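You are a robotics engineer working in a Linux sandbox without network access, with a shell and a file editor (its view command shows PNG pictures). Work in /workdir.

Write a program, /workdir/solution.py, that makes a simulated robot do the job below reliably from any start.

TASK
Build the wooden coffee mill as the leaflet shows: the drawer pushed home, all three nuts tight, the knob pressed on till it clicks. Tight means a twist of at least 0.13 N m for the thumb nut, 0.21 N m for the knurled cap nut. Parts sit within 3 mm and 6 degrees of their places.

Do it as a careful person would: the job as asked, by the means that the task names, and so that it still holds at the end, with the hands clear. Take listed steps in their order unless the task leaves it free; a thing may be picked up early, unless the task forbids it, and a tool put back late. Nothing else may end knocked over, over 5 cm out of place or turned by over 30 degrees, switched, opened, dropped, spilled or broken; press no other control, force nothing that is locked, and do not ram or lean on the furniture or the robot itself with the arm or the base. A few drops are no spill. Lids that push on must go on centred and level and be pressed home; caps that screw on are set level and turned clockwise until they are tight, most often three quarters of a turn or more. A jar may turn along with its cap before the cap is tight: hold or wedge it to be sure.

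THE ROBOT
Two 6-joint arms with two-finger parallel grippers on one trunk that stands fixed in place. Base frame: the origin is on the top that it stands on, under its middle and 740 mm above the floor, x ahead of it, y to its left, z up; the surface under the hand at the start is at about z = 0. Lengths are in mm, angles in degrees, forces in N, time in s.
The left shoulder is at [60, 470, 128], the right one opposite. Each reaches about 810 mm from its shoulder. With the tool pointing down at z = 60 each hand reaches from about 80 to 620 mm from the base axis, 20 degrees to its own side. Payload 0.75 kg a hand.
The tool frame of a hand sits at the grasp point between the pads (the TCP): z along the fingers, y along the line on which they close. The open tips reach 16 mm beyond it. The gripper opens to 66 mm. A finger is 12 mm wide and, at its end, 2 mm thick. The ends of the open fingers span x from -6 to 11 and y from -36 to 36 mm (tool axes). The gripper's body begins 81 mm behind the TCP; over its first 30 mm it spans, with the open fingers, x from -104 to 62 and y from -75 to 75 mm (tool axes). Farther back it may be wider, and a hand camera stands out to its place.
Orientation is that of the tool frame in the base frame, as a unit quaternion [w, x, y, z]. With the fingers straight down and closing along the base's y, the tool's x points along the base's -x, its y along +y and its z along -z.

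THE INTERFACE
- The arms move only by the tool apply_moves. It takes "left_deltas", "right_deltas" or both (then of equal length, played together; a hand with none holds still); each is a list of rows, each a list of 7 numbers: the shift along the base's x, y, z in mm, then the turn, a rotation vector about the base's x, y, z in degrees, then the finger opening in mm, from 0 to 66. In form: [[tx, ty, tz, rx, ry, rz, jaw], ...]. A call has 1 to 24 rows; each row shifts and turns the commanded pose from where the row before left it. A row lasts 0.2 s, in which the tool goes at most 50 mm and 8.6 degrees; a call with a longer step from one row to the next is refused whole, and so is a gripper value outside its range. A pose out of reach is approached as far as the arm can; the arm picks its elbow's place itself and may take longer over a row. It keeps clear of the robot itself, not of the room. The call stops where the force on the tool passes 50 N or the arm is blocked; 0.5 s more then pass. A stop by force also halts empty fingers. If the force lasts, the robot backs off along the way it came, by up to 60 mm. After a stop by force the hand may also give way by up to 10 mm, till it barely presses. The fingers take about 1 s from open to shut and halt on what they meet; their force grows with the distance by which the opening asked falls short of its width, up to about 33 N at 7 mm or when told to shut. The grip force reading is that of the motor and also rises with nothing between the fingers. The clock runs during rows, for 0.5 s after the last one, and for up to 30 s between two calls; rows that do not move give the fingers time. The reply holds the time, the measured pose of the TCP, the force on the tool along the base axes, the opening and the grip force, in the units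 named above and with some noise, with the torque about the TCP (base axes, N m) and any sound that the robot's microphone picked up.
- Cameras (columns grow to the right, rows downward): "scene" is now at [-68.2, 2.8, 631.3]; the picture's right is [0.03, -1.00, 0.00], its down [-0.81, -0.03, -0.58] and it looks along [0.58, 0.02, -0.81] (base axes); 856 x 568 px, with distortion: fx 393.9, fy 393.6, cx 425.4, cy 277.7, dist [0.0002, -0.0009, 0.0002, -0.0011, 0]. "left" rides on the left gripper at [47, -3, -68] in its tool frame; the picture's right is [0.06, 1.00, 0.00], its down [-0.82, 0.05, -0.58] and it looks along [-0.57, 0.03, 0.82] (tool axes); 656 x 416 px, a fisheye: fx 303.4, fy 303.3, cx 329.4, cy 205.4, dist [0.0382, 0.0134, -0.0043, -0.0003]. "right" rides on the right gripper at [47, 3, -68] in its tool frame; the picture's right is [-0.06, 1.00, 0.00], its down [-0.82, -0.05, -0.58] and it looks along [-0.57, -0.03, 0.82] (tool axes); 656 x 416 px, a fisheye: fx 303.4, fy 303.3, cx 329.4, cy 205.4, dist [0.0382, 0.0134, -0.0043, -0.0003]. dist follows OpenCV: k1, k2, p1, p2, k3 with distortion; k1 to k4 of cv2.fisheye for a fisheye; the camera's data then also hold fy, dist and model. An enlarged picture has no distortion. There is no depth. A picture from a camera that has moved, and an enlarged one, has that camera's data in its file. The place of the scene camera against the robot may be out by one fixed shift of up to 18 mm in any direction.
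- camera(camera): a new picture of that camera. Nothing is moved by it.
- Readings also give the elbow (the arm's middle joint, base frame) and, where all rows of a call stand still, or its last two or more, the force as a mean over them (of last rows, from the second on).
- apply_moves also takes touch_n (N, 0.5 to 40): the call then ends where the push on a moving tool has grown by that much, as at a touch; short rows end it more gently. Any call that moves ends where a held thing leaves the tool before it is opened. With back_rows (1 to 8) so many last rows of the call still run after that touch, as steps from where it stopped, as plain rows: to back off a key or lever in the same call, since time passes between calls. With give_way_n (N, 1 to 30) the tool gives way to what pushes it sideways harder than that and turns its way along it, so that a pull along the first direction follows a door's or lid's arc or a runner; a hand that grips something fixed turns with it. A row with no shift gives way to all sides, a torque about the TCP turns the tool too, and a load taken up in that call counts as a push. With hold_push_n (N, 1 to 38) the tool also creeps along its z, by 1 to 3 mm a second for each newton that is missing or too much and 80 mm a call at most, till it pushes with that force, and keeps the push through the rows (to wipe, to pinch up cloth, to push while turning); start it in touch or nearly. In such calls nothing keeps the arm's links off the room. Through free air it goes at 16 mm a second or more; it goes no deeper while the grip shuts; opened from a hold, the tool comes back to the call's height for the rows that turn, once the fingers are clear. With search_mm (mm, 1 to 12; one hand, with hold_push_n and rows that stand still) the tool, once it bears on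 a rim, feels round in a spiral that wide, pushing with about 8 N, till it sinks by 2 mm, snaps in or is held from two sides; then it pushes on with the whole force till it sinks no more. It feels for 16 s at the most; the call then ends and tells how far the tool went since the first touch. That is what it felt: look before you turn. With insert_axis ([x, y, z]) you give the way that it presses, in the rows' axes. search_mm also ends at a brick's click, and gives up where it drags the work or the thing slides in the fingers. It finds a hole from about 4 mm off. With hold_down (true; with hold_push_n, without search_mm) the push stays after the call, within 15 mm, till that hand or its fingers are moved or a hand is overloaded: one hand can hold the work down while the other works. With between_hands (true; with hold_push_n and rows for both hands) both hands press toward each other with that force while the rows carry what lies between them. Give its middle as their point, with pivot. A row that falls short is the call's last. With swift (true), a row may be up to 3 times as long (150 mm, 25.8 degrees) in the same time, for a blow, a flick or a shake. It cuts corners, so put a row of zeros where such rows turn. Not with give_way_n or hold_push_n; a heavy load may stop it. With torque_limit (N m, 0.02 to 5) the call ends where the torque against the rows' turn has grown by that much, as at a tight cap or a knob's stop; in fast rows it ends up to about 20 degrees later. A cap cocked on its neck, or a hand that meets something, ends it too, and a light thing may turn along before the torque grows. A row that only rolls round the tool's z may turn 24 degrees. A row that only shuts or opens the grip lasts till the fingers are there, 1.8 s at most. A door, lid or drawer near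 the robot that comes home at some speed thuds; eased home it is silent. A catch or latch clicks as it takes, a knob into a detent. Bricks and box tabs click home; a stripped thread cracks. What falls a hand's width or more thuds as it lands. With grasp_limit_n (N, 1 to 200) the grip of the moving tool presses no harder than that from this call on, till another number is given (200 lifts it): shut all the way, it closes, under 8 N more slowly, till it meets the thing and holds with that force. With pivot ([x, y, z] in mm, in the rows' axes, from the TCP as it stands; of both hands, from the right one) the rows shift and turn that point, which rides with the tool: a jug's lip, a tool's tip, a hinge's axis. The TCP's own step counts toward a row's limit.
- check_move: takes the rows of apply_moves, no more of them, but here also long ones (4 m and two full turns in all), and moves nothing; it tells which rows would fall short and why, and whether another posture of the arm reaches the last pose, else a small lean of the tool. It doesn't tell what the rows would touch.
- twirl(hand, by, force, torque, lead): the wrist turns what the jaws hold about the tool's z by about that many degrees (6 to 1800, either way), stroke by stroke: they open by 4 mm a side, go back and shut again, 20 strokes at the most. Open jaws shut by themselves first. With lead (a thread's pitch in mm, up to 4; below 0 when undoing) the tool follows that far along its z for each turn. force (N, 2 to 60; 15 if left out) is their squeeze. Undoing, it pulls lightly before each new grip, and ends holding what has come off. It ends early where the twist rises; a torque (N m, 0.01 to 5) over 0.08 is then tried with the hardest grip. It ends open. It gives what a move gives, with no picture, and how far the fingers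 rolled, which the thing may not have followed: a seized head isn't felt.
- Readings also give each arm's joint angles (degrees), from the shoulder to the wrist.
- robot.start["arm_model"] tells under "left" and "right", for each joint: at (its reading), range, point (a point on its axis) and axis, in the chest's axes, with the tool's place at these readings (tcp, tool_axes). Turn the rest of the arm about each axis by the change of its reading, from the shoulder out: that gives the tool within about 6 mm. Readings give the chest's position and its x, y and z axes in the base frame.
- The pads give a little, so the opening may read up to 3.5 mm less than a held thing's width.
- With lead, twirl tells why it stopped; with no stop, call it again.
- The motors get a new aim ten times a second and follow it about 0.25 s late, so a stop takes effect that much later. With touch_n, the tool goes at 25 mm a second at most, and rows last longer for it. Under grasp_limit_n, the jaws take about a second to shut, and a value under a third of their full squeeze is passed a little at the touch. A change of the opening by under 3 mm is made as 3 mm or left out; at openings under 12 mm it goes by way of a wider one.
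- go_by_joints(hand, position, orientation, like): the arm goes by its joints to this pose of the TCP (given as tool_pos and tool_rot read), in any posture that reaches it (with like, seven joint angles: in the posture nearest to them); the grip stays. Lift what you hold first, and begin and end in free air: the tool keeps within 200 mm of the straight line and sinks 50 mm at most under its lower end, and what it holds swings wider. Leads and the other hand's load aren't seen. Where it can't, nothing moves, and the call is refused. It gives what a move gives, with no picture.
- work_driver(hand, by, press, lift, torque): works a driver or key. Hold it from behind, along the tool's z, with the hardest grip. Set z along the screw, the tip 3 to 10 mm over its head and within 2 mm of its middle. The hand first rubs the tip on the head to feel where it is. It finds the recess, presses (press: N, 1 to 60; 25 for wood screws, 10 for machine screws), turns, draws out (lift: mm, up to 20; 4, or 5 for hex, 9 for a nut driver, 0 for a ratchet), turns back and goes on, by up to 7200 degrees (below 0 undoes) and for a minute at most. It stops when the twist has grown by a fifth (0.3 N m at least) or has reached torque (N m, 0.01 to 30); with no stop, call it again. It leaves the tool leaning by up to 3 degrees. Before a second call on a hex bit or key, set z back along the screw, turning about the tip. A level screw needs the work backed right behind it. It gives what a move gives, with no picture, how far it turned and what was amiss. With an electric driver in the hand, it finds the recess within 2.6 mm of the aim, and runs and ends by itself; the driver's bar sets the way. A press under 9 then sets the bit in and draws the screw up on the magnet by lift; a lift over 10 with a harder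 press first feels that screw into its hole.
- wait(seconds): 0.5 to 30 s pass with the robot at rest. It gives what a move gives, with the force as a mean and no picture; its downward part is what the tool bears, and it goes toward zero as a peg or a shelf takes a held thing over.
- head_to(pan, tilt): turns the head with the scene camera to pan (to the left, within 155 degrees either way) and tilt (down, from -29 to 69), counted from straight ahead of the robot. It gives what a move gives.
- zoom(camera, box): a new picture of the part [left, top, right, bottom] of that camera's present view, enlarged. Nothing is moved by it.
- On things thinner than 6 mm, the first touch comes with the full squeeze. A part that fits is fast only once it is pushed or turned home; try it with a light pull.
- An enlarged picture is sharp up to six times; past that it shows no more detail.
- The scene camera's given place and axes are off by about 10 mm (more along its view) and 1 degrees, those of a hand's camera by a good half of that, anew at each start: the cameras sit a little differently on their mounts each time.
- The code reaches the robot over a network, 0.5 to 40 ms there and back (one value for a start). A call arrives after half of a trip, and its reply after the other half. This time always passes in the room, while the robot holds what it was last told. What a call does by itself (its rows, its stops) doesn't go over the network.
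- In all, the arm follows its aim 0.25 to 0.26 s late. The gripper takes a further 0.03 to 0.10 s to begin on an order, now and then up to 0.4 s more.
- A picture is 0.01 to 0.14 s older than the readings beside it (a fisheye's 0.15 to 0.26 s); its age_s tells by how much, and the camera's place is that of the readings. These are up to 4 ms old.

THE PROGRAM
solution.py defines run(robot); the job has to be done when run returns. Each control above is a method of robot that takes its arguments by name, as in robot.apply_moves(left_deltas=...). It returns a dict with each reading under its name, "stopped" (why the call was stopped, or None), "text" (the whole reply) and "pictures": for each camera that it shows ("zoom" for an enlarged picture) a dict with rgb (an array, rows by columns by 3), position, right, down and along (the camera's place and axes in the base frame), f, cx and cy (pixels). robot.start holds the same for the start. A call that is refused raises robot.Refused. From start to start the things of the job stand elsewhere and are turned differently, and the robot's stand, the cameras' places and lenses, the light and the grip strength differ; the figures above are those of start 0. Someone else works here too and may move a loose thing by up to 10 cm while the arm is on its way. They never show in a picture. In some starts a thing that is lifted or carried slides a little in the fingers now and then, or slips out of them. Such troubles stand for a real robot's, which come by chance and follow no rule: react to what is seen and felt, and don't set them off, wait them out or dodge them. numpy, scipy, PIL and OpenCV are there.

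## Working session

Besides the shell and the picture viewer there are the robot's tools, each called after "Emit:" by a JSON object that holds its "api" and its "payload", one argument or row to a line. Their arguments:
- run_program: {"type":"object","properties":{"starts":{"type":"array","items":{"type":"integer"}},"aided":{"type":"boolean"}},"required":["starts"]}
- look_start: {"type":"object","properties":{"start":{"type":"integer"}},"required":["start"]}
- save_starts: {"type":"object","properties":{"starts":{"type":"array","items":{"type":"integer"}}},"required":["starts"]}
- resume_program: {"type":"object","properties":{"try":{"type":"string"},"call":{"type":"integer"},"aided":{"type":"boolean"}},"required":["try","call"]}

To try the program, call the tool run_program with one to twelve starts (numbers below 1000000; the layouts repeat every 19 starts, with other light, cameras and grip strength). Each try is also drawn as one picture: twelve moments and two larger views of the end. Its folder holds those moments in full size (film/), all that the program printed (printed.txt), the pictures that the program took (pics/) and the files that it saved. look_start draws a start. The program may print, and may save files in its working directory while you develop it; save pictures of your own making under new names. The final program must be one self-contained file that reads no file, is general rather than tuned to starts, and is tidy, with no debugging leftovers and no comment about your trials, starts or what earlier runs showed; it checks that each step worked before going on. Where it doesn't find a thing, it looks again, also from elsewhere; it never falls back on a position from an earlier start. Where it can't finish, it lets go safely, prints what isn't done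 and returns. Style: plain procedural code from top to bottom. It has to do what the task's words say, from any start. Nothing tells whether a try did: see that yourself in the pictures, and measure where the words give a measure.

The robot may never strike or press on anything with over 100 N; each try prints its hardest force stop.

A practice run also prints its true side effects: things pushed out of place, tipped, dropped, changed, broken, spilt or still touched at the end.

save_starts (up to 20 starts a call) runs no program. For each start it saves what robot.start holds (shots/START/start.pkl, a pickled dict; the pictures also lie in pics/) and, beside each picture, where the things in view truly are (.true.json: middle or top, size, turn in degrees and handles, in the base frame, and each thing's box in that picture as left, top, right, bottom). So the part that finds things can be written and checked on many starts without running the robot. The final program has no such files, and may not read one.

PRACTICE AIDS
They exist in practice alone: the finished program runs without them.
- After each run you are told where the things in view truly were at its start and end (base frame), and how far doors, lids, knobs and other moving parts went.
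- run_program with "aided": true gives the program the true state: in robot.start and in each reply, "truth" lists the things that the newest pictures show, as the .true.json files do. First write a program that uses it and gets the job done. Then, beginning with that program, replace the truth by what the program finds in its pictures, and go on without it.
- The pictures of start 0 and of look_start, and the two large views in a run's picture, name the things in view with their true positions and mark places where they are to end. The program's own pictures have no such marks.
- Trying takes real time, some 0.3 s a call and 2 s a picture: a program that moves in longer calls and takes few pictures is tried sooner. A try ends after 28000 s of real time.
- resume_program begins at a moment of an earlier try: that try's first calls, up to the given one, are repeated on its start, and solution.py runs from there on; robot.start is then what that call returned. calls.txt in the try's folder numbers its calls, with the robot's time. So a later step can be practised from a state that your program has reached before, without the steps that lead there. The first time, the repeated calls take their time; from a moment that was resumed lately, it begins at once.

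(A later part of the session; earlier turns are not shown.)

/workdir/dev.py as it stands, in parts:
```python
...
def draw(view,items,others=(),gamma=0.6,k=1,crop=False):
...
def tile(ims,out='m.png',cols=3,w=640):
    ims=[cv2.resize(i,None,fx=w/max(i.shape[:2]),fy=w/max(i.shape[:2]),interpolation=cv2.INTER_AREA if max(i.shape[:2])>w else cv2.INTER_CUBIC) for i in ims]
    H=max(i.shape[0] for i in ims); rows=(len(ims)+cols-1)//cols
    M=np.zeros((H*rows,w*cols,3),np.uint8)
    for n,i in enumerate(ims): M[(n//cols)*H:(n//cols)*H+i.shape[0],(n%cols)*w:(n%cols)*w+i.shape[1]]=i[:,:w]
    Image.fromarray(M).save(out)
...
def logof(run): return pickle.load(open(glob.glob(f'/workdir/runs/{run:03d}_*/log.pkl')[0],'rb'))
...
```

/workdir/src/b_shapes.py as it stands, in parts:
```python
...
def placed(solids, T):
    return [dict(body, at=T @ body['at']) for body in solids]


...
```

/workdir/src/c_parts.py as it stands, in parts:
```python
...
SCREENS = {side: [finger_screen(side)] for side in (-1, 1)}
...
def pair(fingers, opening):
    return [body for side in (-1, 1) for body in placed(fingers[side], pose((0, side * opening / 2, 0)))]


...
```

```bash
cd /workdir && cat src/d_fit.py src/e_arm.py
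```

```text
# ---------------------------------------------------------------- pictures, and fitting solids to their edges

def as_view(picture):
    """A picture with its camera. 'at' is the camera's pose: x to the right, y down, z along the view."""
    at = pose(picture['position'])
    at[:3, :3] = Rotation.from_matrix(np.array([picture[k] for k in ('right', 'down', 'along')]).T).as_matrix()
    rgb = np.asarray(picture['rgb'])
    return dict(at=at, rgb=rgb, tone=np.sqrt(rgb.astype(np.float32) + 4), f=picture['f'],
                centre=np.array([picture['cx'], picture['cy']]), layers={}, screens=[],
                fisheye=picture['dist'] if picture.get('model') == 'fisheye' else None)


def project(view, points):
    p = carry(inv(view['at']), points)
    if view['fisheye'] is None:
        return p[..., :2] / np.maximum(p[..., 2:], 1e-3) * view['f'] + view['centre']
    r = np.hypot(p[..., :1], p[..., 1:2]) + 1e-9
    a = np.minimum(np.arctan2(r, p[..., 2:]), 1.5)
    return p[..., :2] / r * a * np.polyval(list(view['fisheye'])[::-1] + [1], a * a) * view['f'] + view['centre']


def rays_through(view, pixels):
    """The directions in which these pixels look."""
    p = (np.asarray(pixels, float) - view['centre']) / view['f']
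    if view['fisheye'] is not None:
        a = r = np.linalg.norm(p, axis=-1, keepdims=True) + 1e-9
        for _ in range(5):
            a = r / np.polyval(list(view['fisheye'])[::-1] + [1], a * a)
        p = p / r * np.tan(np.minimum(a, 1.5))
    return unit(np.concatenate([p, np.ones_like(p[..., :1])], -1)) @ view['at'][:3, :3].T


def in_frame(view, pixels, margin=3):
    height, width = view['rgb'].shape[:2]
    inside = (pixels > margin).all(-1) & (pixels < np.array([width, height]) - 1 - margin).all(-1)
    if view['fisheye'] is not None:
        inside &= np.linalg.norm(pixels - view['centre'], axis=-1) < 335
    return inside


def pixels_per_mm(view, point):
    across = unit(np.cross(point - view['at'][:3, 3], view['at'][:3, 1]))
    return size(project(view, point + across) - project(view, point))


def sample(image, pixels):
    """The image's values at these places."""
    places = pixels.reshape(-1, 2).astype(np.float32)
    padded = np.zeros((len(places) // 1024 + 1, 1024, 2), np.float32)
    padded.reshape(-1, 2)[:len(places)] = places
    values = cv2.remap(image, padded, None, cv2.INTER_LINEAR, borderMode=cv2.BORDER_REPLICATE)
    return values.reshape(padded.size // 2, -1)[:len(places)].reshape(pixels.shape[:-1] + (-1,))


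def edge_layer(view, blur):
    """Per pixel, at this blur: the edge's strength and its doubled direction, and the strength of mere grain."""
    blur = 2 ** (round(2 * np.log2(max(blur, 1.0))) / 2)
    if blur not in view['layers']:
        soft = cv2.GaussianBlur(view['tone'], (0, 0), blur)
        gx, gy = (cv2.Sobel(soft, cv2.CV_32F, dx, 1 - dx, ksize=1) * (blur * 1.25) for dx in (1, 0))
        xx, yy, xy = (gx * gx).mean(2), (gy * gy).mean(2), (gx * gy).mean(2)
        grain = max(0.12, 3.0 * float(np.sqrt(np.percentile((xx + yy)[::3, ::3], 35))))
        view['layers'][blur] = np.dstack([xx + yy, xx - yy, 2 * xy]), grain
    return view['layers'][blur]


def visible_edges(solids, T, view, others=()):
    """Edge points and tangents, in the solids' own frame, that this view shows when they stand at T."""
    eye = view['at'][:3, 3]
    corners, points, tangents, shows = edge_points(solids, carry(inv(T), eye))
    keep = np.flatnonzero(shows & in_frame(view, project(view, carry(T, points))))
    keep = keep[~hidden(placed(solids, T) + list(others) + view['screens'], carry(T, corners[keep]), eye)]
    return points[keep], tangents[keep]


def edge_pixels(view, T, points, tangents):
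    pixels = project(view, carry(T, points))
    along = unit(project(view, carry(T, points + 0.1 * tangents)) - pixels)
    return pixels, np.stack([-along[..., 1], along[..., 0]], -1)


def across(values, normals):
    """From edge_layer's values: the squared strength across the normals less that along the edge."""
    nx, ny = normals[..., 0], normals[..., 1]
    return values[..., 1] * (nx * nx - ny * ny) + values[..., 2] * 2 * nx * ny


def agreement(view, pixels, normals, blur):
    """Near 1 where the picture has an edge of the expected direction, about 0 in clutter or on a blank."""
    layer, grain = edge_layer(view, blur)
    values = sample(layer, pixels)
    return across(values, normals) / (values[..., 0] + 4 * grain ** 2) * in_frame(view, pixels, 0)


def nearest_edges(view, pixels, normals, reach):
    """How far along each normal the likeliest edge lies, and how much it counts."""
    layer, grain = edge_layer(view, reach / 6)
    steps = np.linspace(-1, 1, 25) * max(reach, 3.0)
    values = sample(layer, pixels[:, None] + steps[:, None] * normals[:, None])
    strength = np.sqrt(np.maximum(across(values, normals[:, None]), 0))
    before, middle, after = strength[:, :-2], strength[:, 1:-1], strength[:, 2:]
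    clear = middle ** 2 / (values[:, 1:-1, 0] + grain ** 2)
    merit = ((middle >= before) & (middle > after)) * clear * middle ** 0.3 * np.exp(-2 * (steps[1:-1] / steps[-1]) ** 2)
    pick = np.arange(len(pixels)), merit.argmax(1)
    between = (after[pick] - before[pick]) / (2 * (2 * middle[pick] - before[pick] - after[pick]) + 1e-9)
    weight = (merit[pick] > 0) * clear[pick] ** 2 * middle[pick] / (middle[pick] + 3 * grain)
    return steps[1:-1][pick[1]] + np.clip(between, -1, 1) * (steps[1] - steps[0]), weight


def refine(solids, T, views, spread, others=(), reaches=(2.5, 1.6, 1.0, 0.6, 0.4), guess=None):
    """Moves T until the solids' edges lie on the pictures' edges.

    spread says how far each of the six freedoms may lie from the guess; reaches are the search widths in mm.
    Returns the pose and the share of edge points that found an edge.
    """
    guess = T if guess is None else guess
    stiff = np.diag(1 / np.array(spread, float) ** 2)
    found, count = 0.0, 0
    for reach in reaches:
        edges = [visible_edges(solids, T, view, others) for view in views]
        for _ in range(3):
            rows, misses, weights, widths = [], [], [], []
            for view, (points, tangents) in zip(views, edges):
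                if len(points):
                    scale = pixels_per_mm(view, carry(T, points.mean(0)))
                    pixels, normals = edge_pixels(view, T, points, tangents)
                    miss, weight = nearest_edges(view, pixels, normals, reach * scale)
                    moved = [project(view, carry(nudge(T, 0.01 * step), points)) - pixels for step in np.eye(6)]
                    rows.append((np.array(moved) * normals).sum(2).T / 0.01)
                    misses.append(miss)
                    weights.append(weight)
                    widths.append(np.full(len(miss), max(reach * scale, 3.0) / 3))
            if not rows:
                return T, 0.0
            rows, misses, weights, widths = map(np.concatenate, (rows, misses, weights, widths))
            step = np.zeros(6)
            for _ in range(4):
                trust = weights / (1 + ((misses - rows @ step) / widths) ** 2) ** 2
                weighted = rows.T * trust / (2 * widths) ** 2
                step = np.linalg.solve(weighted @ rows + stiff, weighted @ misses + stiff @ gap(T, guess))
            T = nudge(T, step)
            found, count = trust.sum(), len(trust)
    return T, found / max(count, 20)

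# ---------------------------------------------------------------- the arms
# Joint angles: the arm's bearing, the upper arm's lean, the elbow's bend, forearm roll, wrist bend, wrist roll.

HANDS = ('left', 'right')
LOWEST, HIGHEST = np.array([-170, -60, 26, -100, 14, -168]), np.array([170, 76, 158, 100, 122, 168])
state = {}


def ask(control, **arguments):
    reply = getattr(state['robot'], control)(**arguments)
    if 'left_tool_pos' in reply:
        state['reading'] = reply
    return reply


def reading(hand, name):
    return state['reading'][f'{hand}_{name}']


def learn_arms(start):
    state.update(shoulder={}, offsets={}, jaw={}, lens={}, mount={}, sightings=[], stand=0)
    for hand in HANDS:
        model = start['arm_model'][hand]
        shoulder, elbow, wrist, tool = np.array([model['point'][i] for i in (1, 3, 5)] + [model['tcp']])
        state['links'] = size(elbow - shoulder), size(wrist - elbow), size(tool - wrist)
        state['shoulder'][hand] = shoulder + start['chest position']
        state['offsets'][hand] = np.zeros(9)  # of the six joints, and of the shoulder's place
        state['jaw'][hand] = 66.0


def euler(axes, angles):
    angles = np.stack(angles, -1)
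    matrices = Rotation.from_euler(axes, angles.reshape(-1, len(axes)), degrees=True).as_matrix()
    return matrices.reshape(angles.shape[:-1] + (3, 3))


def arm_pose(hand, angles, offsets=np.zeros(9)):
    """The tool's pose at these joint readings."""
    q = np.moveaxis(angles + offsets[:6], -1, 0)
    upper, fore = euler('ZY', (q[0], q[1])), euler('ZY', (q[0], q[1] + q[2]))
    T = np.zeros(upper.shape[:-2] + (4, 4)) + np.eye(4)
    T[..., :3, :3] = fore @ euler('ZYZ', q[3:])
    links = sum(length * link[..., :3, 2] for length, link in zip(state['links'], (upper, fore, T)))
    T[..., :3, 3] = state['shoulder'][hand] + offsets[6:] + links
    return T


def arm_angles(hand, T, offsets=np.zeros(9)):
    """The joint readings at which the tool has this pose."""
    upper, fore, last = state['links']
    x, y, z = np.moveaxis(T[..., :3, 3] - last * T[..., :3, 2] - state['shoulder'][hand] - offsets[6:], -1, 0)
    bend = np.arccos(np.clip((x * x + y * y + z * z - upper ** 2 - fore ** 2) / (2 * upper * fore), -1, 1))
    lean = np.arctan2(np.hypot(x, y), z) - np.arctan2(fore * np.sin(bend), upper + fore * np.cos(bend))
    q = np.degrees([np.arctan2(y, x), lean, bend])
    W = euler('ZY', (q[0], q[1] + q[2])).swapaxes(-1, -2) @ T[..., :3, :3]
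    wrist = [np.arctan2(W[..., 1, 2], W[..., 0, 2]), np.arccos(np.clip(W[..., 2, 2], -1, 1)),
             np.arctan2(W[..., 2, 1], -W[..., 2, 0])]
    return np.moveaxis(np.concatenate([q, np.degrees(wrist)]), 0, -1) - offsets[:6]


def angles_now(hand):
    T = pose(reading(hand, 'tool_pos'))
    T[:3, :3] = Rotation.from_quat(np.roll(reading(hand, 'tool_rot'), -1)).as_matrix()
    return arm_angles(hand, T)


def angles_for(hand, T):
    return arm_angles(hand, T, state['offsets'][hand])


def tool_at(hand, angles):
    return arm_pose(hand, angles, state['offsets'][hand])


def tool_now(hand):
    return tool_at(hand, angles_now(hand))


def within_reach(angles):
    return ((angles > LOWEST) & (angles < HIGHEST)).all(-1)


def pointing(place, yaw=0.0, pitch=0.0):
    """The fingers down, the camera looking toward yaw; pitch swings the fingers that way too."""
    return flat(*place, yaw) @ pose(turn=(0, 180 - pitch, 0))


def rows_through(hand, way, step=40.0):
    """Rows that take the arm from the first of these joint angles through the others."""
    rows = []
    for a, b in zip(way, way[1:]):
        poses = arm_pose(hand, np.linspace(a, b, 7))
        moves = np.array([gap(A, B) for A, B in zip(poses, poses[1:])])
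        longest = max(np.linalg.norm(moves[:, :3], axis=1).max() / step, np.linalg.norm(moves[:, 3:], axis=1).max() / 8)
        poses = arm_pose(hand, np.linspace(a, b, int(6 * longest) + 2))
        rows += [gap(A, B) for A, B in zip(poses, poses[1:])]
    return rows


def play(hand, rows, **options):
    for first in range(0, len(rows), 24):
        deltas = [[*map(float, row), float(state['jaw'][hand])] for row in rows[first:first + 24]]
        reply = ask('apply_moves', **{hand + '_deltas': deltas}, **options)
        if reply['stopped']:
            break
    return reply
```

```bash
cd /workdir && cat src/f_move.py src/g_look.py exp/debug.py exp/e7.py dev.py build.sh
```

```text
# ---------------------------------------------------------------- where things are, and moving among them
# things[name] has its kind and one of: at (on the table), seat (in the case's frame), held (hand, pose in the tool's).

things = {}
TABLE = [box(-1000, 1000, -1000, 1000, -200, 0, spacing=500)]
ROBOT = ([box(-250, 175, y - 110, y + 110, 0, 20, spacing=10) for y in (-470, 470)]
         + [lathe([(0, 0), (80, 0), (80, 150), (0, 150)], flat(60, y, 0), spacing=10) for y in (-470, 470)]
         + [lathe([(0, 0), (56, 0), (56, 30), (0, 30)], spacing=10),
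            lathe([(0, 0), (36, 0), (36, 700), (0, 700)], pose(turn=(0, -14, 0)), spacing=10)])
STILL = np.zeros(6)


class Failed(Exception):
    """A step could not be done."""


def place_of(name):
    thing = things[name]
    if 'seat' in thing:
        return things['case']['at'] @ thing['seat']
    if 'held' in thing:
        return tool_now(thing['held'][0]) @ thing['held'][1]
    return thing.get('at')


def note_place(name, **where):
    things[name] = dict(kind=things[name]['kind'], **where)


def shape_of(name):
    return SHAPES[things[name]['kind']]


def solids_around(*but):
    """Everything that stands on the table or sits in the mill."""
    return [body for name, thing in things.items() if name not in but and ('at' in thing or 'seat' in thing)
            for body in placed(shape_of(name), place_of(name))]


def held_by(hand):
    return next((name for name, thing in things.items() if thing.get('held', [None])[0] == hand), None)


def opening_of(hand):
    return max(reading(hand, 'finger_gap'), state['jaw'][hand])


def other(hand):
    return HANDS[1 - HANDS.index(hand)]


def obstacles(hand, *but):
    return solids_around(*but) + ROBOT + placed(hand_solids(opening_of(other(hand))), tool_now(other(hand)))


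def raised(hand, angles, height):
    """The same pose at least this high, drawn in toward the shoulder as far as that needs."""
    T = tool_at(hand, angles)
    T[2, 3] = max(T[2, 3], height)
    inward = unit((state['shoulder'][hand] - T[:3, 3]) * [1, 1, 0])
    while angles_for(hand, T)[2] < min(angles[2], 35) - 1:
        T[:3, 3] += 5 * inward
    return np.clip(angles_for(hand, T), np.minimum(LOWEST, angles), np.maximum(HIGHEST, angles))


def route(hand, goal):
    """Joint angles from here to the goal: the lowest way up, across and down that keeps clear of everything."""
    start, name = angles_now(hand), held_by(hand)
    moving = hand_solids(opening_of(hand)) + (placed(shape_of(name), things[name]['held'][1]) if name else [])
    others, ways = obstacles(hand) + TABLE, []
    heights = sorted(tool_at(hand, angles)[2, 3] for angles in (start, goal))
    for height in [0] + list(np.arange(heights[0] + 20, 400, 30)):
        way = [start, raised(hand, start, height), raised(hand, goal, height), goal]
        samples = np.vstack([np.linspace(a, b, int(np.abs(b - a).max() / 2.5) + 2) for a, b in zip(way, way[1:])])
        poses = tool_at(hand, samples)
        room = clearance(moving, poses, others, 35.0)
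        need = 30.0
        for end in (0, -1):
            need = np.minimum(need, room[end] - 2 + 0.2 * np.linalg.norm(poses[:, :3, 3] - poses[end, :3, 3], axis=1))
        ways.append(((room - need).min(), way))
        if ways[-1][0] >= 0:
            break
    return max(ways, key=lambda entry: entry[0])[1]


def travel(hand, T):
    """Takes the tool through free air to about this pose."""
    for _ in range(3):
        way = route(hand, angles_for(hand, T))
        reply = play(hand, rows_through(hand, way, 30.0 if held_by(hand) else 42.0) + [STILL])
        miss = gap(tool_now(hand), T)
        if not reply['stopped'] and size(miss[:3]) < 25 and size(miss[3:]) < 8:
            return
    raise Failed(f'the {hand} arm does not get through')


def glide(hand, T, step=15.0, **options):
    """Moves the tool toward this pose on a straight line, by so many mm a row."""
    start = tool_now(hand)
    move = gap(start, T)
    count = int(max(size(move[:3]) / step, size(move[3:]) / 5)) + 1
    poses = arm_pose(hand, angles_for(hand, np.array([nudge(start, move * k / count) for k in range(count + 1)])))
    return play(hand, [gap(A, B) for A, B in zip(poses, poses[1:])] + [STILL], **options)


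def settle(hand, T, within=1.5, tries=3):
    """Corrects the tool's pose until the joints' friction no longer keeps it from this one."""
    for _ in range(tries):
        miss = gap(tool_now(hand), T)
        if size(miss[:3]) > within or size(miss[3:]) > 1:
            glide(hand, T)


def creep(hand, T, direction, within=1.0, longest=12.0, **options):
    """Closes in on T along the direction in ever shorter steps, and keeps to the line meanwhile.

    Returns how far it is still short, if something has stopped it.
    """
    for _ in range(30):
        short = (T[:3, 3] - tool_now(hand)[:3, 3]) @ direction
        if short < within:
            break
        rest = short - min(longest, max(0.65 * short, min(short, 2.5)))
        if glide(hand, pose(-rest * direction) @ T, max((short - rest) / 3, 1.0), **options)['stopped']:
            break
    return (T[:3, 3] - tool_now(hand)[:3, 3]) @ direction


def rise(hand, height, direction=Z):
    """Moves the tool straight away by at least this much."""
    goal = pose((height + 3) * direction) @ tool_now(hand)
    for _ in range(4):
        if (goal[:3, 3] - tool_now(hand)[:3, 3]) @ direction > 5:
            glide(hand, goal, 8.0)


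def set_jaw(hand, opening, **options):
    state['jaw'][hand] = float(np.clip(opening, 0, 66))
    return play(hand, [STILL] * 3, **options)


def park(hand):
    T = pointing(state['shoulder'][hand] * [1, 1, 0] + [260, 0, 230], 0, 10)
    if size(gap(tool_now(hand), T)[:3]) > 40:
        travel(hand, T)
# ---------------------------------------------------------------- looking with the hands' cameras, and calibration

ON_TABLE = (30, 30, 3, 0.6, 0.6, 20)  # how far a thing's six freedoms may lie from what is believed of it


def zoom_in(camera, whole, points, margin):
    """An enlarged picture that takes in these points and so many mm around them."""
    height, width = whole['rgb'].shape[:2]
    pixels = np.clip(project(whole, points), 0, [width, height])
    half = np.ptp(pixels, axis=0) / 2 + margin * pixels_per_mm(whole, points.mean(0))
    half = np.maximum(half, width / 13)
    middle = (pixels.min(0) + pixels.max(0)) / 2
    corners = np.clip([middle - half, middle + half], 0, [width, height])
    return as_view(ask('zoom', camera=camera, box=[int(v) for v in corners.ravel()])['pictures']['zoom'])


def hand_view(hand, points=None, margin=10.0):
    """A picture from the hand's camera: enlarged on these points if they need less than the whole of it."""
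    at = tool_now(hand) @ state['mount'][hand]
    whole = dict(state['lens'][hand], at=at)
    if points is None or np.ptp(np.clip(project(whole, points), 0, [656, 416]), axis=0).max() > 380:
        view = as_view(ask('camera', camera=hand)['pictures'][hand])
    else:
        view = zoom_in(hand, whole, points, margin)
    return dict(view, at=at, screens=placed(pair(SCREENS, reading(hand, 'finger_gap')), tool_now(hand)))


def shifts_that_fit(solids, T, view, within, others, count=3):
    """The poses, shifted across the view by up to so many mm, at which the edges agree best with the picture."""
    points, tangents = visible_edges(solids, T, view, others)
    if len(points) < 10:
        return []
    centre = carry(T, points.mean(0))
    scale = pixels_per_mm(view, centre)
    blur = max(within / 25, size(points.std(0)) / 35, 0.3)
    pixels, normals = edge_pixels(view, T, *(a[::len(points) // 200 + 1] for a in (points, tangents)))
    steps = np.arange(-within, within + 0.01, 1.5 * blur) * scale
    grid = np.stack(np.meshgrid(steps, steps), -1)
    score = agreement(view, pixels + grid[:, :, None], normals, blur * scale).mean(-1)
    peaks = np.argwhere(score == ndimage.maximum_filter(score, 5))
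    peaks = peaks[np.argsort(-score[tuple(peaks.T)])][:count]
    rays = rays_through(view, project(view, centre) + grid[tuple(peaks.T)])
    sight = centre - view['at'][:3, 3]
    return [(score[tuple(peak)], pose(ray * size(sight) - sight) @ T, blur) for peak, ray in zip(peaks, rays)]


def fit_near(solids, T, view, within, spread, others=(), yaws=(0,)):
    """The best fitting pose within so many mm of T, and its share of edges found."""
    starts = [start for yaw in yaws for start in shifts_that_fit(solids, T @ flat(0, 0, 0, yaw), view, within, others)]
    starts.sort(key=lambda start: -start[0])
    fits = [(T, 0.0)]
    for score, start, blur in starts[:4]:
        if score > 0.7 * starts[0][0]:
            fine = max(0.3, 2.5 / pixels_per_mm(view, start[:3, 3]))
            guess = nudge(start, gap(start, T) * [0, 0, 1, 0, 0, 0]) if spread[0] > 3 * spread[2] else start
            fits.append(refine(solids, start, [view], spread, others, np.geomspace(max(3 * blur, fine), fine, 5), guess))
    return max(fits, key=lambda fit: fit[1])


def calibrate_mount(hand, picture):
    """Finds where the hand's camera truly sits, from how it sees the open fingers."""
    state['lens'][hand] = whole = as_view(picture)
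    whole['at'] = inv(arm_pose(hand, angles_now(hand))) @ whole['at']
    edges = [straight_edge(*((ends + Y * reading(hand, 'finger_gap') / 2) * [1, side, 1]), X, -X, 0, 0.7)
             for ends in FINGER_EDGES for side in (-1, 1)]
    fingers = [dict(plain(box(0, 1, 0, 1, 900, 901)), edges=np.vstack(edges))]
    points, tangents = (a[::4] for a in visible_edges(fingers, np.eye(4), whole))
    shifts = np.stack(np.meshgrid(*[np.arange(-18, 18.1, 1.5)] * 3), -1).reshape(-1, 1, 3)
    score = agreement(whole, *edge_pixels(whole, np.eye(4), points + shifts, tangents), 2.8).mean(1)
    spread = (20, 20, 20, 1, 1, 1)
    fits = [refine(fingers, pose(shifts[i, 0]), [whole], spread, (), (3, 2, 1.3, 0.8, 0.6)) for i in np.argsort(-score)[:4]]
    T = max(fits, key=lambda fit: fit[1])[0]
    close = dict(as_view(ask('zoom', camera=hand, box=[165, 86, 495, 416])['pictures']['zoom']), at=whole['at'])
    T = refine(fingers, T, [whole, close], spread, (), (0.8, 0.5, 0.4))[0]
    state['mount'][hand] = inv(T) @ whole['at']


def look_poses(hand, point, distances, count):
    """Free and reachable poses, as unlike each other as can be, from which the hand's camera sees this point."""
    toward = bearing(point - state['shoulder'][hand])
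    poses = []
    for far in distances:
        seen = state['mount'][hand][:3, 3] + far * unit([-0.33, 0, 1])
        for yaw in (0, -40, 40, -85, 85):
            for pitch in (0, 15, 30, 45):
                for lean in (0, -15, 15):
                    poses.append(pointing(point, toward + yaw, pitch) @ pose(turn=(lean, 0, 0)) @ pose(-seen))
    poses = np.array(poses)
    angles = angles_for(hand, poses)
    good = within_reach(angles) & (angles[:, 2] > 35)
    good[good] = clearance(hand_solids(66), poses[good], obstacles(hand) + TABLE, 45.0) > 44
    poses, angles, chosen = poses[good], angles[good] * [2, 1, 1, 1, 1, 0.4], [0]
    while len(chosen) < min(count, len(poses)):
        chosen.append(np.linalg.norm(angles[:, None] - angles[chosen], axis=-1).min(1).argmax())
    return poses[chosen] if len(poses) else []


def solve_offsets():
    """The joints' offsets and the case's places that best explain all the sightings of the case."""
    sightings, middle = state['sightings'], pose((0, 0, 80))
    stands = sorted({stand for _, _, _, stand in sightings})
    groups = [(hand, *map(np.array, zip(*[(q, seen, stands.index(stand)) for h, q, seen, stand in sightings if h == hand])))
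              for hand in HANDS if any(entry[0] == hand for entry in sightings)]
    last = {stand: tool_at(hand, q) @ seen for hand, q, seen, stand in sightings}

    def misses(x):
        offsets, cases = dict(zip(HANDS, x[:18].reshape(2, 9))), x[18:].reshape(-1, 3)
        out = [(x[:18].reshape(2, 9) / [2, 2, 2, 2, 2, 2, 2, 2, 10]).ravel()]
        for hand, angles, seen, stand in groups:
            error = inv(np.array([flat(cx, cy, 80, yaw) for cx, cy, yaw in cases]))[stand]
            error = error @ arm_pose(hand, angles, offsets[hand]) @ seen @ middle
            out += [error[:, :3, 3].ravel() / 0.6, Rotation.from_matrix(error[:, :3, :3]).as_rotvec(True).ravel() / 0.15]
        return np.concatenate(out)

    first = np.concatenate([state['offsets'][hand] for hand in HANDS] + [[*last[s][:2, 3], yaw_of(last[s])] for s in stands])
    x = optimize.least_squares(misses, first, loss='soft_l1', max_nfev=40).x
    state['offsets'] = dict(zip(HANDS, x[:18].reshape(2, 9)))
    things['case']['at'] = flat(x[-3], x[-2], 0, x[-1])


def calibrate_arm(hand, count):
    """Looks at the case from several sides, and learns from that how the arm's readings are off."""
    park(other(hand))
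    seen = 0
    for T in look_poses(hand, carry(place_of('case'), 70 * Z), (250, 310), count):
        travel(hand, T)
        rough = not any(entry[0] == hand for entry in state['sightings'])
        view = hand_view(hand, carry(place_of('case'), all_dots(SHAPES['case'])), 35 if rough else 15)
        at, share = fit_near(SHAPES['case'], place_of('case'), view, 50 if rough else 25, (30, 30, 30, 5, 5, 5),
                             solids_around('case'))
        if share > 0.2:
            state['sightings'].append((hand, angles_now(hand), inv(tool_now(hand)) @ at, state['stand']))
            solve_offsets()
            seen += 1
    return seen
import pickle,time,copy
from PIL import Image
np.set_printoptions(precision=2,suppress=True,linewidth=200)
DBG=dict(n=0,views=[],t0=time.time(),calls=[],truth={})
def say(*a): print(f"[{DBG['n']}]",*a)
_ask=ask
def ask(control,**k):
    r=_ask(control,**k); DBG['n']+=1
    for t in r.get('truth',[]) if isinstance(r.get('truth'),list) else []: DBG['truth'][t['name']]=t
    DBG['calls'].append((DBG['n'],control,k,{a:b for a,b in r.items() if a not in('pictures','text','truth')}))
    if r['stopped']: say('STOPPED',control,r['stopped'])
    extra=[l for l in r['text'].split('\n') if l.split(':')[0] not in robot_keys()]
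    if extra and control not in('zoom','camera'): say('TEXT',' | '.join(extra)[:400])
    return r
def robot_keys(): return {'clock','chest position','chest axes','head pan, tilt',''}|{f'{h}_{k}' for h in HANDS for k in('tool_pos','tool_rot','ft_force','ft_torque','finger_gap','grip_force','joint angles','elbow')}
_hand_view=hand_view
def hand_view(hand,*a,**k):
    v=_hand_view(hand,*a,**k); v['n']=DBG['n']; v['hand']=hand
    DBG['views'].append(dict({k:v[k] for k in('at','f','centre','fisheye','n','hand')},jpg=cv2.imencode('.png',v['rgb'])[1],q=angles_now(hand),tool=tool_now(hand),gap=reading(hand,'finger_gap'),things=copy.deepcopy(things),fits=[]))
    return v
_fit_near=fit_near
def fit_near(solids,T,view,*a,**k):
    t=time.time(); r=_fit_near(solids,T,view,*a,**k); kind=next((n for n,s in SHAPES.items() if s is solids),'mix')
    say('fit',kind,'share %.2f'%r[1],'moved',gap(T,r[0]),'%.1fs'%(time.time()-t))
    if DBG['views'] and view.get('n')==DBG['views'][-1]['n']: DBG['views'][-1]['fits'].append((kind,r[0],r[1],T))
    return r
def dump():
    pickle.dump(dict(views=DBG['views'],calls=DBG['calls'],things=things,state={k:v for k,v in state.items() if k not in('robot','reading','lens','scene')}),open('log.pkl','wb'))
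    say('real time',round(time.time()-DBG['t0']))
TRUE={'mill case':'case','burr shaft':'shaft','ring burr':'ring','mill hopper':'hopper','bearing bridge':'bridge','nylon collar':'collar','notched wheel':'wheel','mill crank':'crank','mill drawer':'drawer','thumb nut':'thumb nut','knurled cap nut':'cap nut','crank knob':'knob','shaft block':'block','leaflet':'leaflet'}
def from_truth(truth):
    z0=next(t['foot_top_z'][0] for t in truth if t['name']=='mill case'); out={}
    for t in truth:
        kind=TRUE[t['name']]; name=kind
        if kind=='thumb nut': name='thumb nut 2' if 'thumb nut 1' in out else 'thumb nut 1'
        d=all_dots(SHAPES[kind]); mid=(d.min(0)+d.max(0))/2
        T=flat(*(np.array(t['centre'])-[0,0,z0]),t['yaw'])
        if kind=='knob': T=T@pose(turn=(0,-82,0))
        if kind=='block' and t['tilt']==90: T=T@pose(turn=(90,0,0))
        out[name]=dict(kind=kind,at=T@pose(-mid))
    return out
def begin(robot):
    state.update(robot=robot,reading=robot.start); learn_arms(robot.start)
    things.update(from_truth(robot.start['truth']))
    for hand in HANDS: calibrate_mount(hand,robot.start['pictures'][hand]); say(hand,'mount',state['mount'][hand][:3,3])
def run(robot):
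  try:
    begin(robot)
    for hand in HANDS: park(hand)
    for hand in HANDS:
        calibrate_arm(hand,7); say(hand,state['offsets'],place_of('case')[:3,3],yaw_of(place_of('case')))
    for hand,q,seen,_ in state['sightings']: say(hand,q,gap(lifted(place_of('case'),80),tool_at(hand,q)@seen@pose((0,0,80))))
    for name in things:
        if name in('case','leaflet','block','thumb nut 2'): continue
        p=carry(place_of(name),all_dots(shape_of(name))); c=(p.min(0)+p.max(0))/2; hand='left' if c[1]>0 else 'right'; park(other(hand))
        d=max(150,1.7*size(np.ptp(p,axis=0)))
        for T in look_poses(hand,c,(d,d*1.2),4):
            travel(hand,T); v=hand_view(hand,p,8)
            fit_near(shape_of(name),place_of(name),v,12,ON_TABLE,solids_around(name),(0,180) if name=='knob' else (0,))
    park('left'); travel('right',pointing([230,-120,250],0,30)); whole=as_view(ask('camera',camera='scene')['pictures']['scene'])
    for T in (pointing([230,-120,250],0,0),pointing([230,-120,250],90,0),pointing([230,-120,250],40,50)):
        travel('right',T); v=zoom_in('scene',whole,carry(T,all_dots(hand_solids(66)[:-1])),20); pickle.dump((v['rgb'],v['at'],v['f'],v['centre'],tool_now('right')),open(f'hand{DBG["n"]}.pkl','wb'))
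  finally: dump()
import json,pickle,glob,sys,time
from PIL import Image
for f in sorted(glob.glob('/workdir/src/*.py')): exec(compile(open(f).read(),f,'exec'))
np.set_printoptions(precision=2,suppress=True,linewidth=200)
def load(path):
    path=path.replace('.png','')
    p=json.load(open(path+'.json')); p['rgb']=np.array(Image.open(path+'.png').convert('RGB')); return as_view(p)
def rp(run,n):
    return load(glob.glob(f'/workdir/runs/{run:03d}_*/pics/{n:03d}_*.png')[0])
def draw(view,items,others=(),gamma=0.6,k=1,crop=False):
    im=(255*(view['rgb']/255.)**gamma).astype(np.uint8)
    im=cv2.resize(im,None,fx=k,fy=k,interpolation=cv2.INTER_CUBIC); allp=[]
    for j,(solids,T) in enumerate(items):
        oth=list(others)+[s for i,(ss,TT) in enumerate(items) if i!=j for s in placed(ss,TT)]
        P,Tn=visible_edges(solids,T,view,oth)
        for u in (project(view,carry(T,P))+.5)*k-.5:
            cv2.circle(im,(int(u[0]*16),int(u[1]*16)),14,[(255,0,255),(0,255,255),(255,0,0),(0,255,0)][j%4],-1,cv2.LINE_AA,4); allp.append(u)
    if crop and allp:
        a=np.maximum(np.min(allp,0)-25,0).astype(int);b=(np.max(allp,0)+25).astype(int); im=im[a[1]:b[1],a[0]:b[0]]
    return im
def tile(ims,out='m.png',cols=3,w=640):
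    ims=[cv2.resize(i,None,fx=w/max(i.shape[:2]),fy=w/max(i.shape[:2]),interpolation=cv2.INTER_AREA if max(i.shape[:2])>w else cv2.INTER_CUBIC) for i in ims]
    H=max(i.shape[0] for i in ims); rows=(len(ims)+cols-1)//cols
    M=np.zeros((H*rows,w*cols,3),np.uint8)
    for n,i in enumerate(ims): M[(n//cols)*H:(n//cols)*H+i.shape[0],(n%cols)*w:(n%cols)*w+i.shape[1]]=i[:,:w]
    Image.fromarray(M).save(out)
def shift_search(solids,T,view,mm,blur_mm=0.6,others=(),top=4):
    P,Tn=visible_edges(solids,T,view,others)
    sc=pixels_per_mm(view,carry(T,P.mean(0))); st=max(1,len(P)//250); px,nm=edge_pixels(view,T,P[::st],Tn[::st])
    g=np.arange(-mm,mm+.01,blur_mm*1.5)*sc
    G=np.stack(np.meshgrid(g,g),-1)
    s=agreement(view,px[None,None]+G[:,:,None],nm,blur_mm*sc).mean(-1)
    pk=np.argwhere(s==ndimage.maximum_filter(s,5)); pk=pk[np.argsort(-s[tuple(pk.T)])][:top]
    c=carry(T,P.mean(0)); out=[]
    for i,j in pk:
        a=view['at']; d=carry(inv(a),c); d2=d+np.r_[G[i,j]/view['f']*d[2],0]
        w=np.cross(unit(d),unit(d2)); out.append(a@pose(turn=np.degrees(w))@inv(a)@T)
    return out
def locate(solids,T,view,mm=25,blur=0.8,spread=(20,20,20,4,4,4)):
    r=[(*refine(solids,c,[view],spread,reaches=(5,3,2,1.2,.7,.4)),0) for c in shift_search(solids,T,view,mm,blur)]
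    return max(r,key=lambda x:x[1])
def fitshape(make,par,free,obs,reaches=(2,1.2,.8,.5,.4,.3),sig=3.):
    """obs: list of [views,T]; joint fit of shape and poses"""
    par=dict(par); p0=dict(par); n=len(free)
    for reach in reaches:
      for it in range(2):
        base=make(par); pert=[make(dict(par,**{k:par[k]+1e-3})) for k in free]
        H=np.zeros((n+6*len(obs),)*2); g=np.zeros(len(H)); data=[]
        for o,(views,T) in enumerate(obs):
          for v in views:
            eye=carry(inv(T),v['at'][:3,3]); Cn,P,Tn,sh=edge_points(base,eye)
            k=sh&in_frame(v,project(v,carry(T,P)))&~hidden(base,Cn,eye)
            px,nm=edge_pixels(v,T,P[k],Tn[k]); sc=pixels_per_mm(v,carry(T,P[k].mean(0)))
            m,w=nearest_edges(v,px,nm,reach*sc); J=np.zeros((k.sum(),len(H)))
            for i,s in enumerate(pert):
                Q=edge_points(s,eye)[1]
                if len(Q)==len(P): J[:,i]=np.clip(((project(v,carry(T,Q[k]))-px)*nm).sum(1)/1e-3,-2*sc,2*sc)
            for i,s in enumerate(np.eye(6)): J[:,n+6*o+i]=((project(v,carry(nudge(T,.01*s),P[k]))-px)*nm).sum(1)/.01
            data.append((J,m,w,np.full(len(m),max(reach*sc,3)/3)))
        J,m,w,wd=[np.concatenate(x) for x in zip(*data)]
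        pr=np.r_[np.full(n,1/sig**2),np.tile([.01,.01,.01,.05,.05,.05],len(obs))]; x=np.zeros(len(H))
        for _ in range(4):
            t=w/(1+((m-J@x)/wd)**2)**2/(2*wd)**2; H=(J.T*t)@J+np.diag(pr)
            x=np.linalg.solve(H,(J.T*t)@m+pr*np.r_[[p0[k]-par[k] for k in free],np.zeros(6*len(obs))])
        for i,k in enumerate(free): par[k]+=x[i]
        for o in range(len(obs)): obs[o][1]=nudge(obs[o][1],x[n+6*o:n+6*o+6])
    sd=np.sqrt(np.diag(np.linalg.inv(H)))
    print(' '.join(f'{k}={par[k]:.2f}({sd[i]:.2f})' for i,k in enumerate(free)))
    return par
def logof(run): return pickle.load(open(glob.glob(f'/workdir/runs/{run:03d}_*/log.pkl')[0],'rb'))
def zooms(run): return sorted(glob.glob(f'/workdir/runs/{run:03d}_*/pics/*_zoom.png'),key=lambda s:int(s.split('/')[-1].split('_')[0]))
#!/bin/bash
# build.sh [extra files] : library + experiment -> solution.py
cd /workdir
python3 - "$@" <<'P'
import sys,glob
fs=[f for f in sorted(glob.glob('src/*.py'))]
open('solution.py','w').write('\n\n\n'.join(open(f).read().strip('\n') for f in fs+sys.argv[1:])+'\n')
P
python3 -c "import ast;ast.parse(open('/workdir/solution.py').read())" && wc -l solution.py
```

```bash
cd /workdir && ls shots/2 shots/2/pics runs/008_start2 && cat shots/2/pics/*scene*.true.json | head -c 6000; echo; tail -40 runs/008_start2/printed.txt | cut -c1-400 | tail -5
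```

```text
runs/008_start2:
calls.txt
film
film.png
hand140.pkl
hand142.pkl
hand144.pkl
log.pkl
pics
printed.txt
solution.py

shots/2:
pics
start.pkl

shots/2/pics:
000_left.json
000_left.png
000_left.true.json
000_right.json
000_right.png
000_right.true.json
000_scene.json
000_scene.png
000_scene.true.json
{"time_s": 0.0, "things": [{"name": "mill case", "centre": [353.0, 4.0, 73.0], "size": [136.0, 128.0, 156.0], "yaw": -104.0, "tilt": 0, "foot_top_z": [-5.0, 151.0], "box": [392, 150, 467, 239]}, {"name": "burr shaft", "centre": [165.0, 131.0, 50.0], "size": [30.0, 30.0, 111.0], "yaw": -166.0, "tilt": 0, "foot_top_z": [-5.0, 106.0], "box": [352, 257, 371, 291]}, {"name": "ring burr", "centre": [410.0, 223.0, 4.0], "size": [44.0, 53.0, 19.0], "yaw": 71.0, "tilt": 0, "foot_top_z": [-5.0, 14.0], "box": [322, 173, 345, 195]}, {"name": "mill hopper", "centre": [357.0, 414.0, 20.0], "size": [76.0, 76.0, 50.0], "yaw": 90.0, "tilt": 0, "foot_top_z": [-5.0, 45.0], "box": [215, 174, 260, 214]}, {"name": "bearing bridge", "centre": [154.0, -39.0, 0.0], "size": [118.0, 25.0, 10.0], "yaw": 97.0, "tilt": 0, "foot_top_z": [-5.0, 5.0], "box": [420, 284, 481, 299]}, {"name": "nylon collar", "centre": [210.0, 58.0, 1.0], "size": [20.0, 20.0, 13.0], "yaw": -100.0, "tilt": 0, "foot_top_z": [-5.0, 8.0], "box": [397, 259, 407, 270]}, {"name": "notched wheel", "centre": [513.0, 77.0, -1.0], "size": [35.0, 35.0, 9.0], "yaw": -146.0, "tilt": 0, "foot_top_z": [-5.0, 4.0], "box": [393, 147, 408, 160]}, {"name": "mill crank", "centre": [339.0, -300.0, 7.0], "size": [101.0, 22.0, 25.0], "yaw": 158.0, "tilt": 0, "foot_top_z": [-5.0, 20.0], "box": [559, 197, 578, 236]}, {"name": "mill drawer", "centre": [103.0, -203.0, 15.0], "size": [58.0, 124.0, 40.0], "yaw": -112.0, "tilt": 0, "foot_top_z": [-5.0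, 35.0], "box": [516, 280, 565, 349]}, {"name": "thumb nut", "centre": [534.0, 230.0, 1.0], "size": [21.0, 21.0, 13.0], "yaw": 40.0, "tilt": 0, "foot_top_z": [-5.0, 8.0], "box": [333, 139, 344, 150]}, {"name": "thumb nut", "centre": [348.0, 243.0, 1.0], "size": [21.0, 21.0, 13.0], "yaw": -163.0, "tilt": 0, "foot_top_z": [-5.0, 8.0], "box": [315, 200, 327, 213]}, {"name": "knurled cap nut", "centre": [534.0, -91.0, 4.0], "size": [22.0, 22.0, 19.0], "yaw": -149.0, "tilt": 0, "foot_top_z": [-5.0, 14.0], "box": [465, 143, 476, 153]}, {"name": "crank knob", "centre": [231.0, -362.0, 9.0], "size": [30.0, 30.0, 38.0], "yaw": -105.0, "tilt": 82, "foot_top_z": [-9.0, 26.0], "box": [597, 251, 622, 268]}, {"name": "shaft block", "centre": [431.0, 149.0, 3.0], "size": [54.0, 54.0, 16.0], "yaw": -88.0, "tilt": 0, "foot_top_z": [-5.0, 11.0], "box": [354, 167, 380, 190]}, {"name": "leaflet", "centre": [671.0, 9.0, 127.0], "size": [420.0, 193.0, 265.0], "yaw": -89.0, "tilt": 0, "foot_top_z": [-5.0, 260.0], "box": [329, -15, 533, 138]}]}
[137] TEXT left_mean force: [3.12, -0.39, -2.13] | right_mean force: [0.84, 1.89, -4.71] | right joints allow a turn about the tool's z of: [90.0, -250.0]
[139] TEXT left_mean force: [3.33, -0.48, -2.33] | right_mean force: [-4.27, -9.32, -6.23] | right joints allow a turn about the tool's z of: [110.0, -230.0]
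[141] TEXT left_mean force: [3.61, -0.36, -2.06] | right_mean force: [-4.34, -9.68, -5.45] | right joints allow a turn about the tool's z of: [200.0, -140.0]
[143] TEXT left_mean force: [2.93, -0.62, -2.29] | right_mean force: [2.11, 9.55, 2.71] | right joints allow a turn about the tool's z of: [110.0, -230.0]
[144] real time 274
```

View /workdir/start0/pics/000_scene.png

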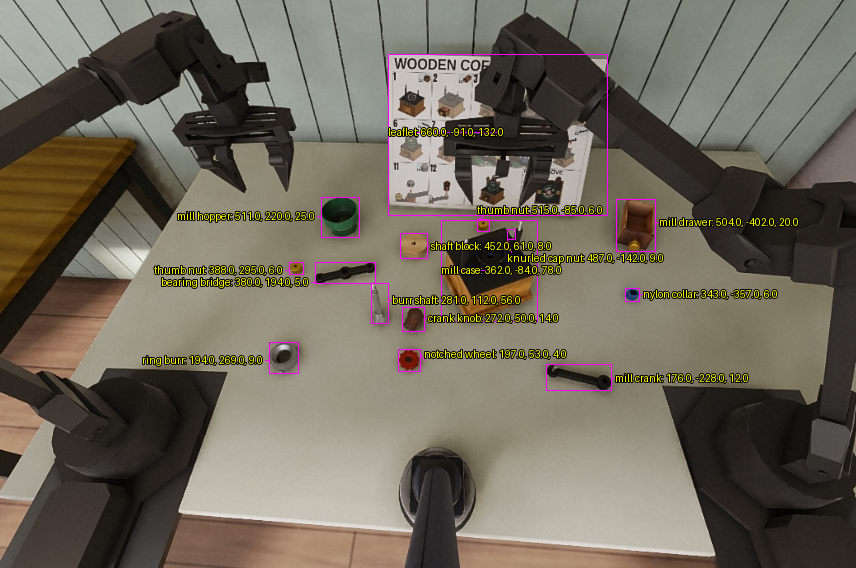

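```bash
cd /workdir && cat >> dev.py <<'E'
def logview(v):
    rgb=cv2.imdecode(v['jpg'],cv2.IMREAD_UNCHANGED)
    return dict(v,rgb=rgb,tone=np.sqrt(rgb.astype(np.float32)+4),layers={},screens=placed(pair(SCREENS,v['gap']),v['tool']))
E
cat > an8.py <<'E'
exec(open('dev.py').read())
L=logof(8)
ims={}
for v in L['views']:
    v=logview(v)
    for kind,T,share,guess in v['fits']:
        if kind!='case':
            ims.setdefault(kind,[]).append((v,T,guess))
def show(kinds,out):
    o=[]
    for k in kinds:
        for v,T,g in ims[k]: o.append(draw(v,[],gamma=0.7))
    tile(o,out,cols=4,w=480)
show(['thumb nut','cap nut','wheel','collar'],'m.png')
show(['shaft','drawer','ring','hopper'],'m2.png')
E
python3 an8.py
```

```text
(no output)
```

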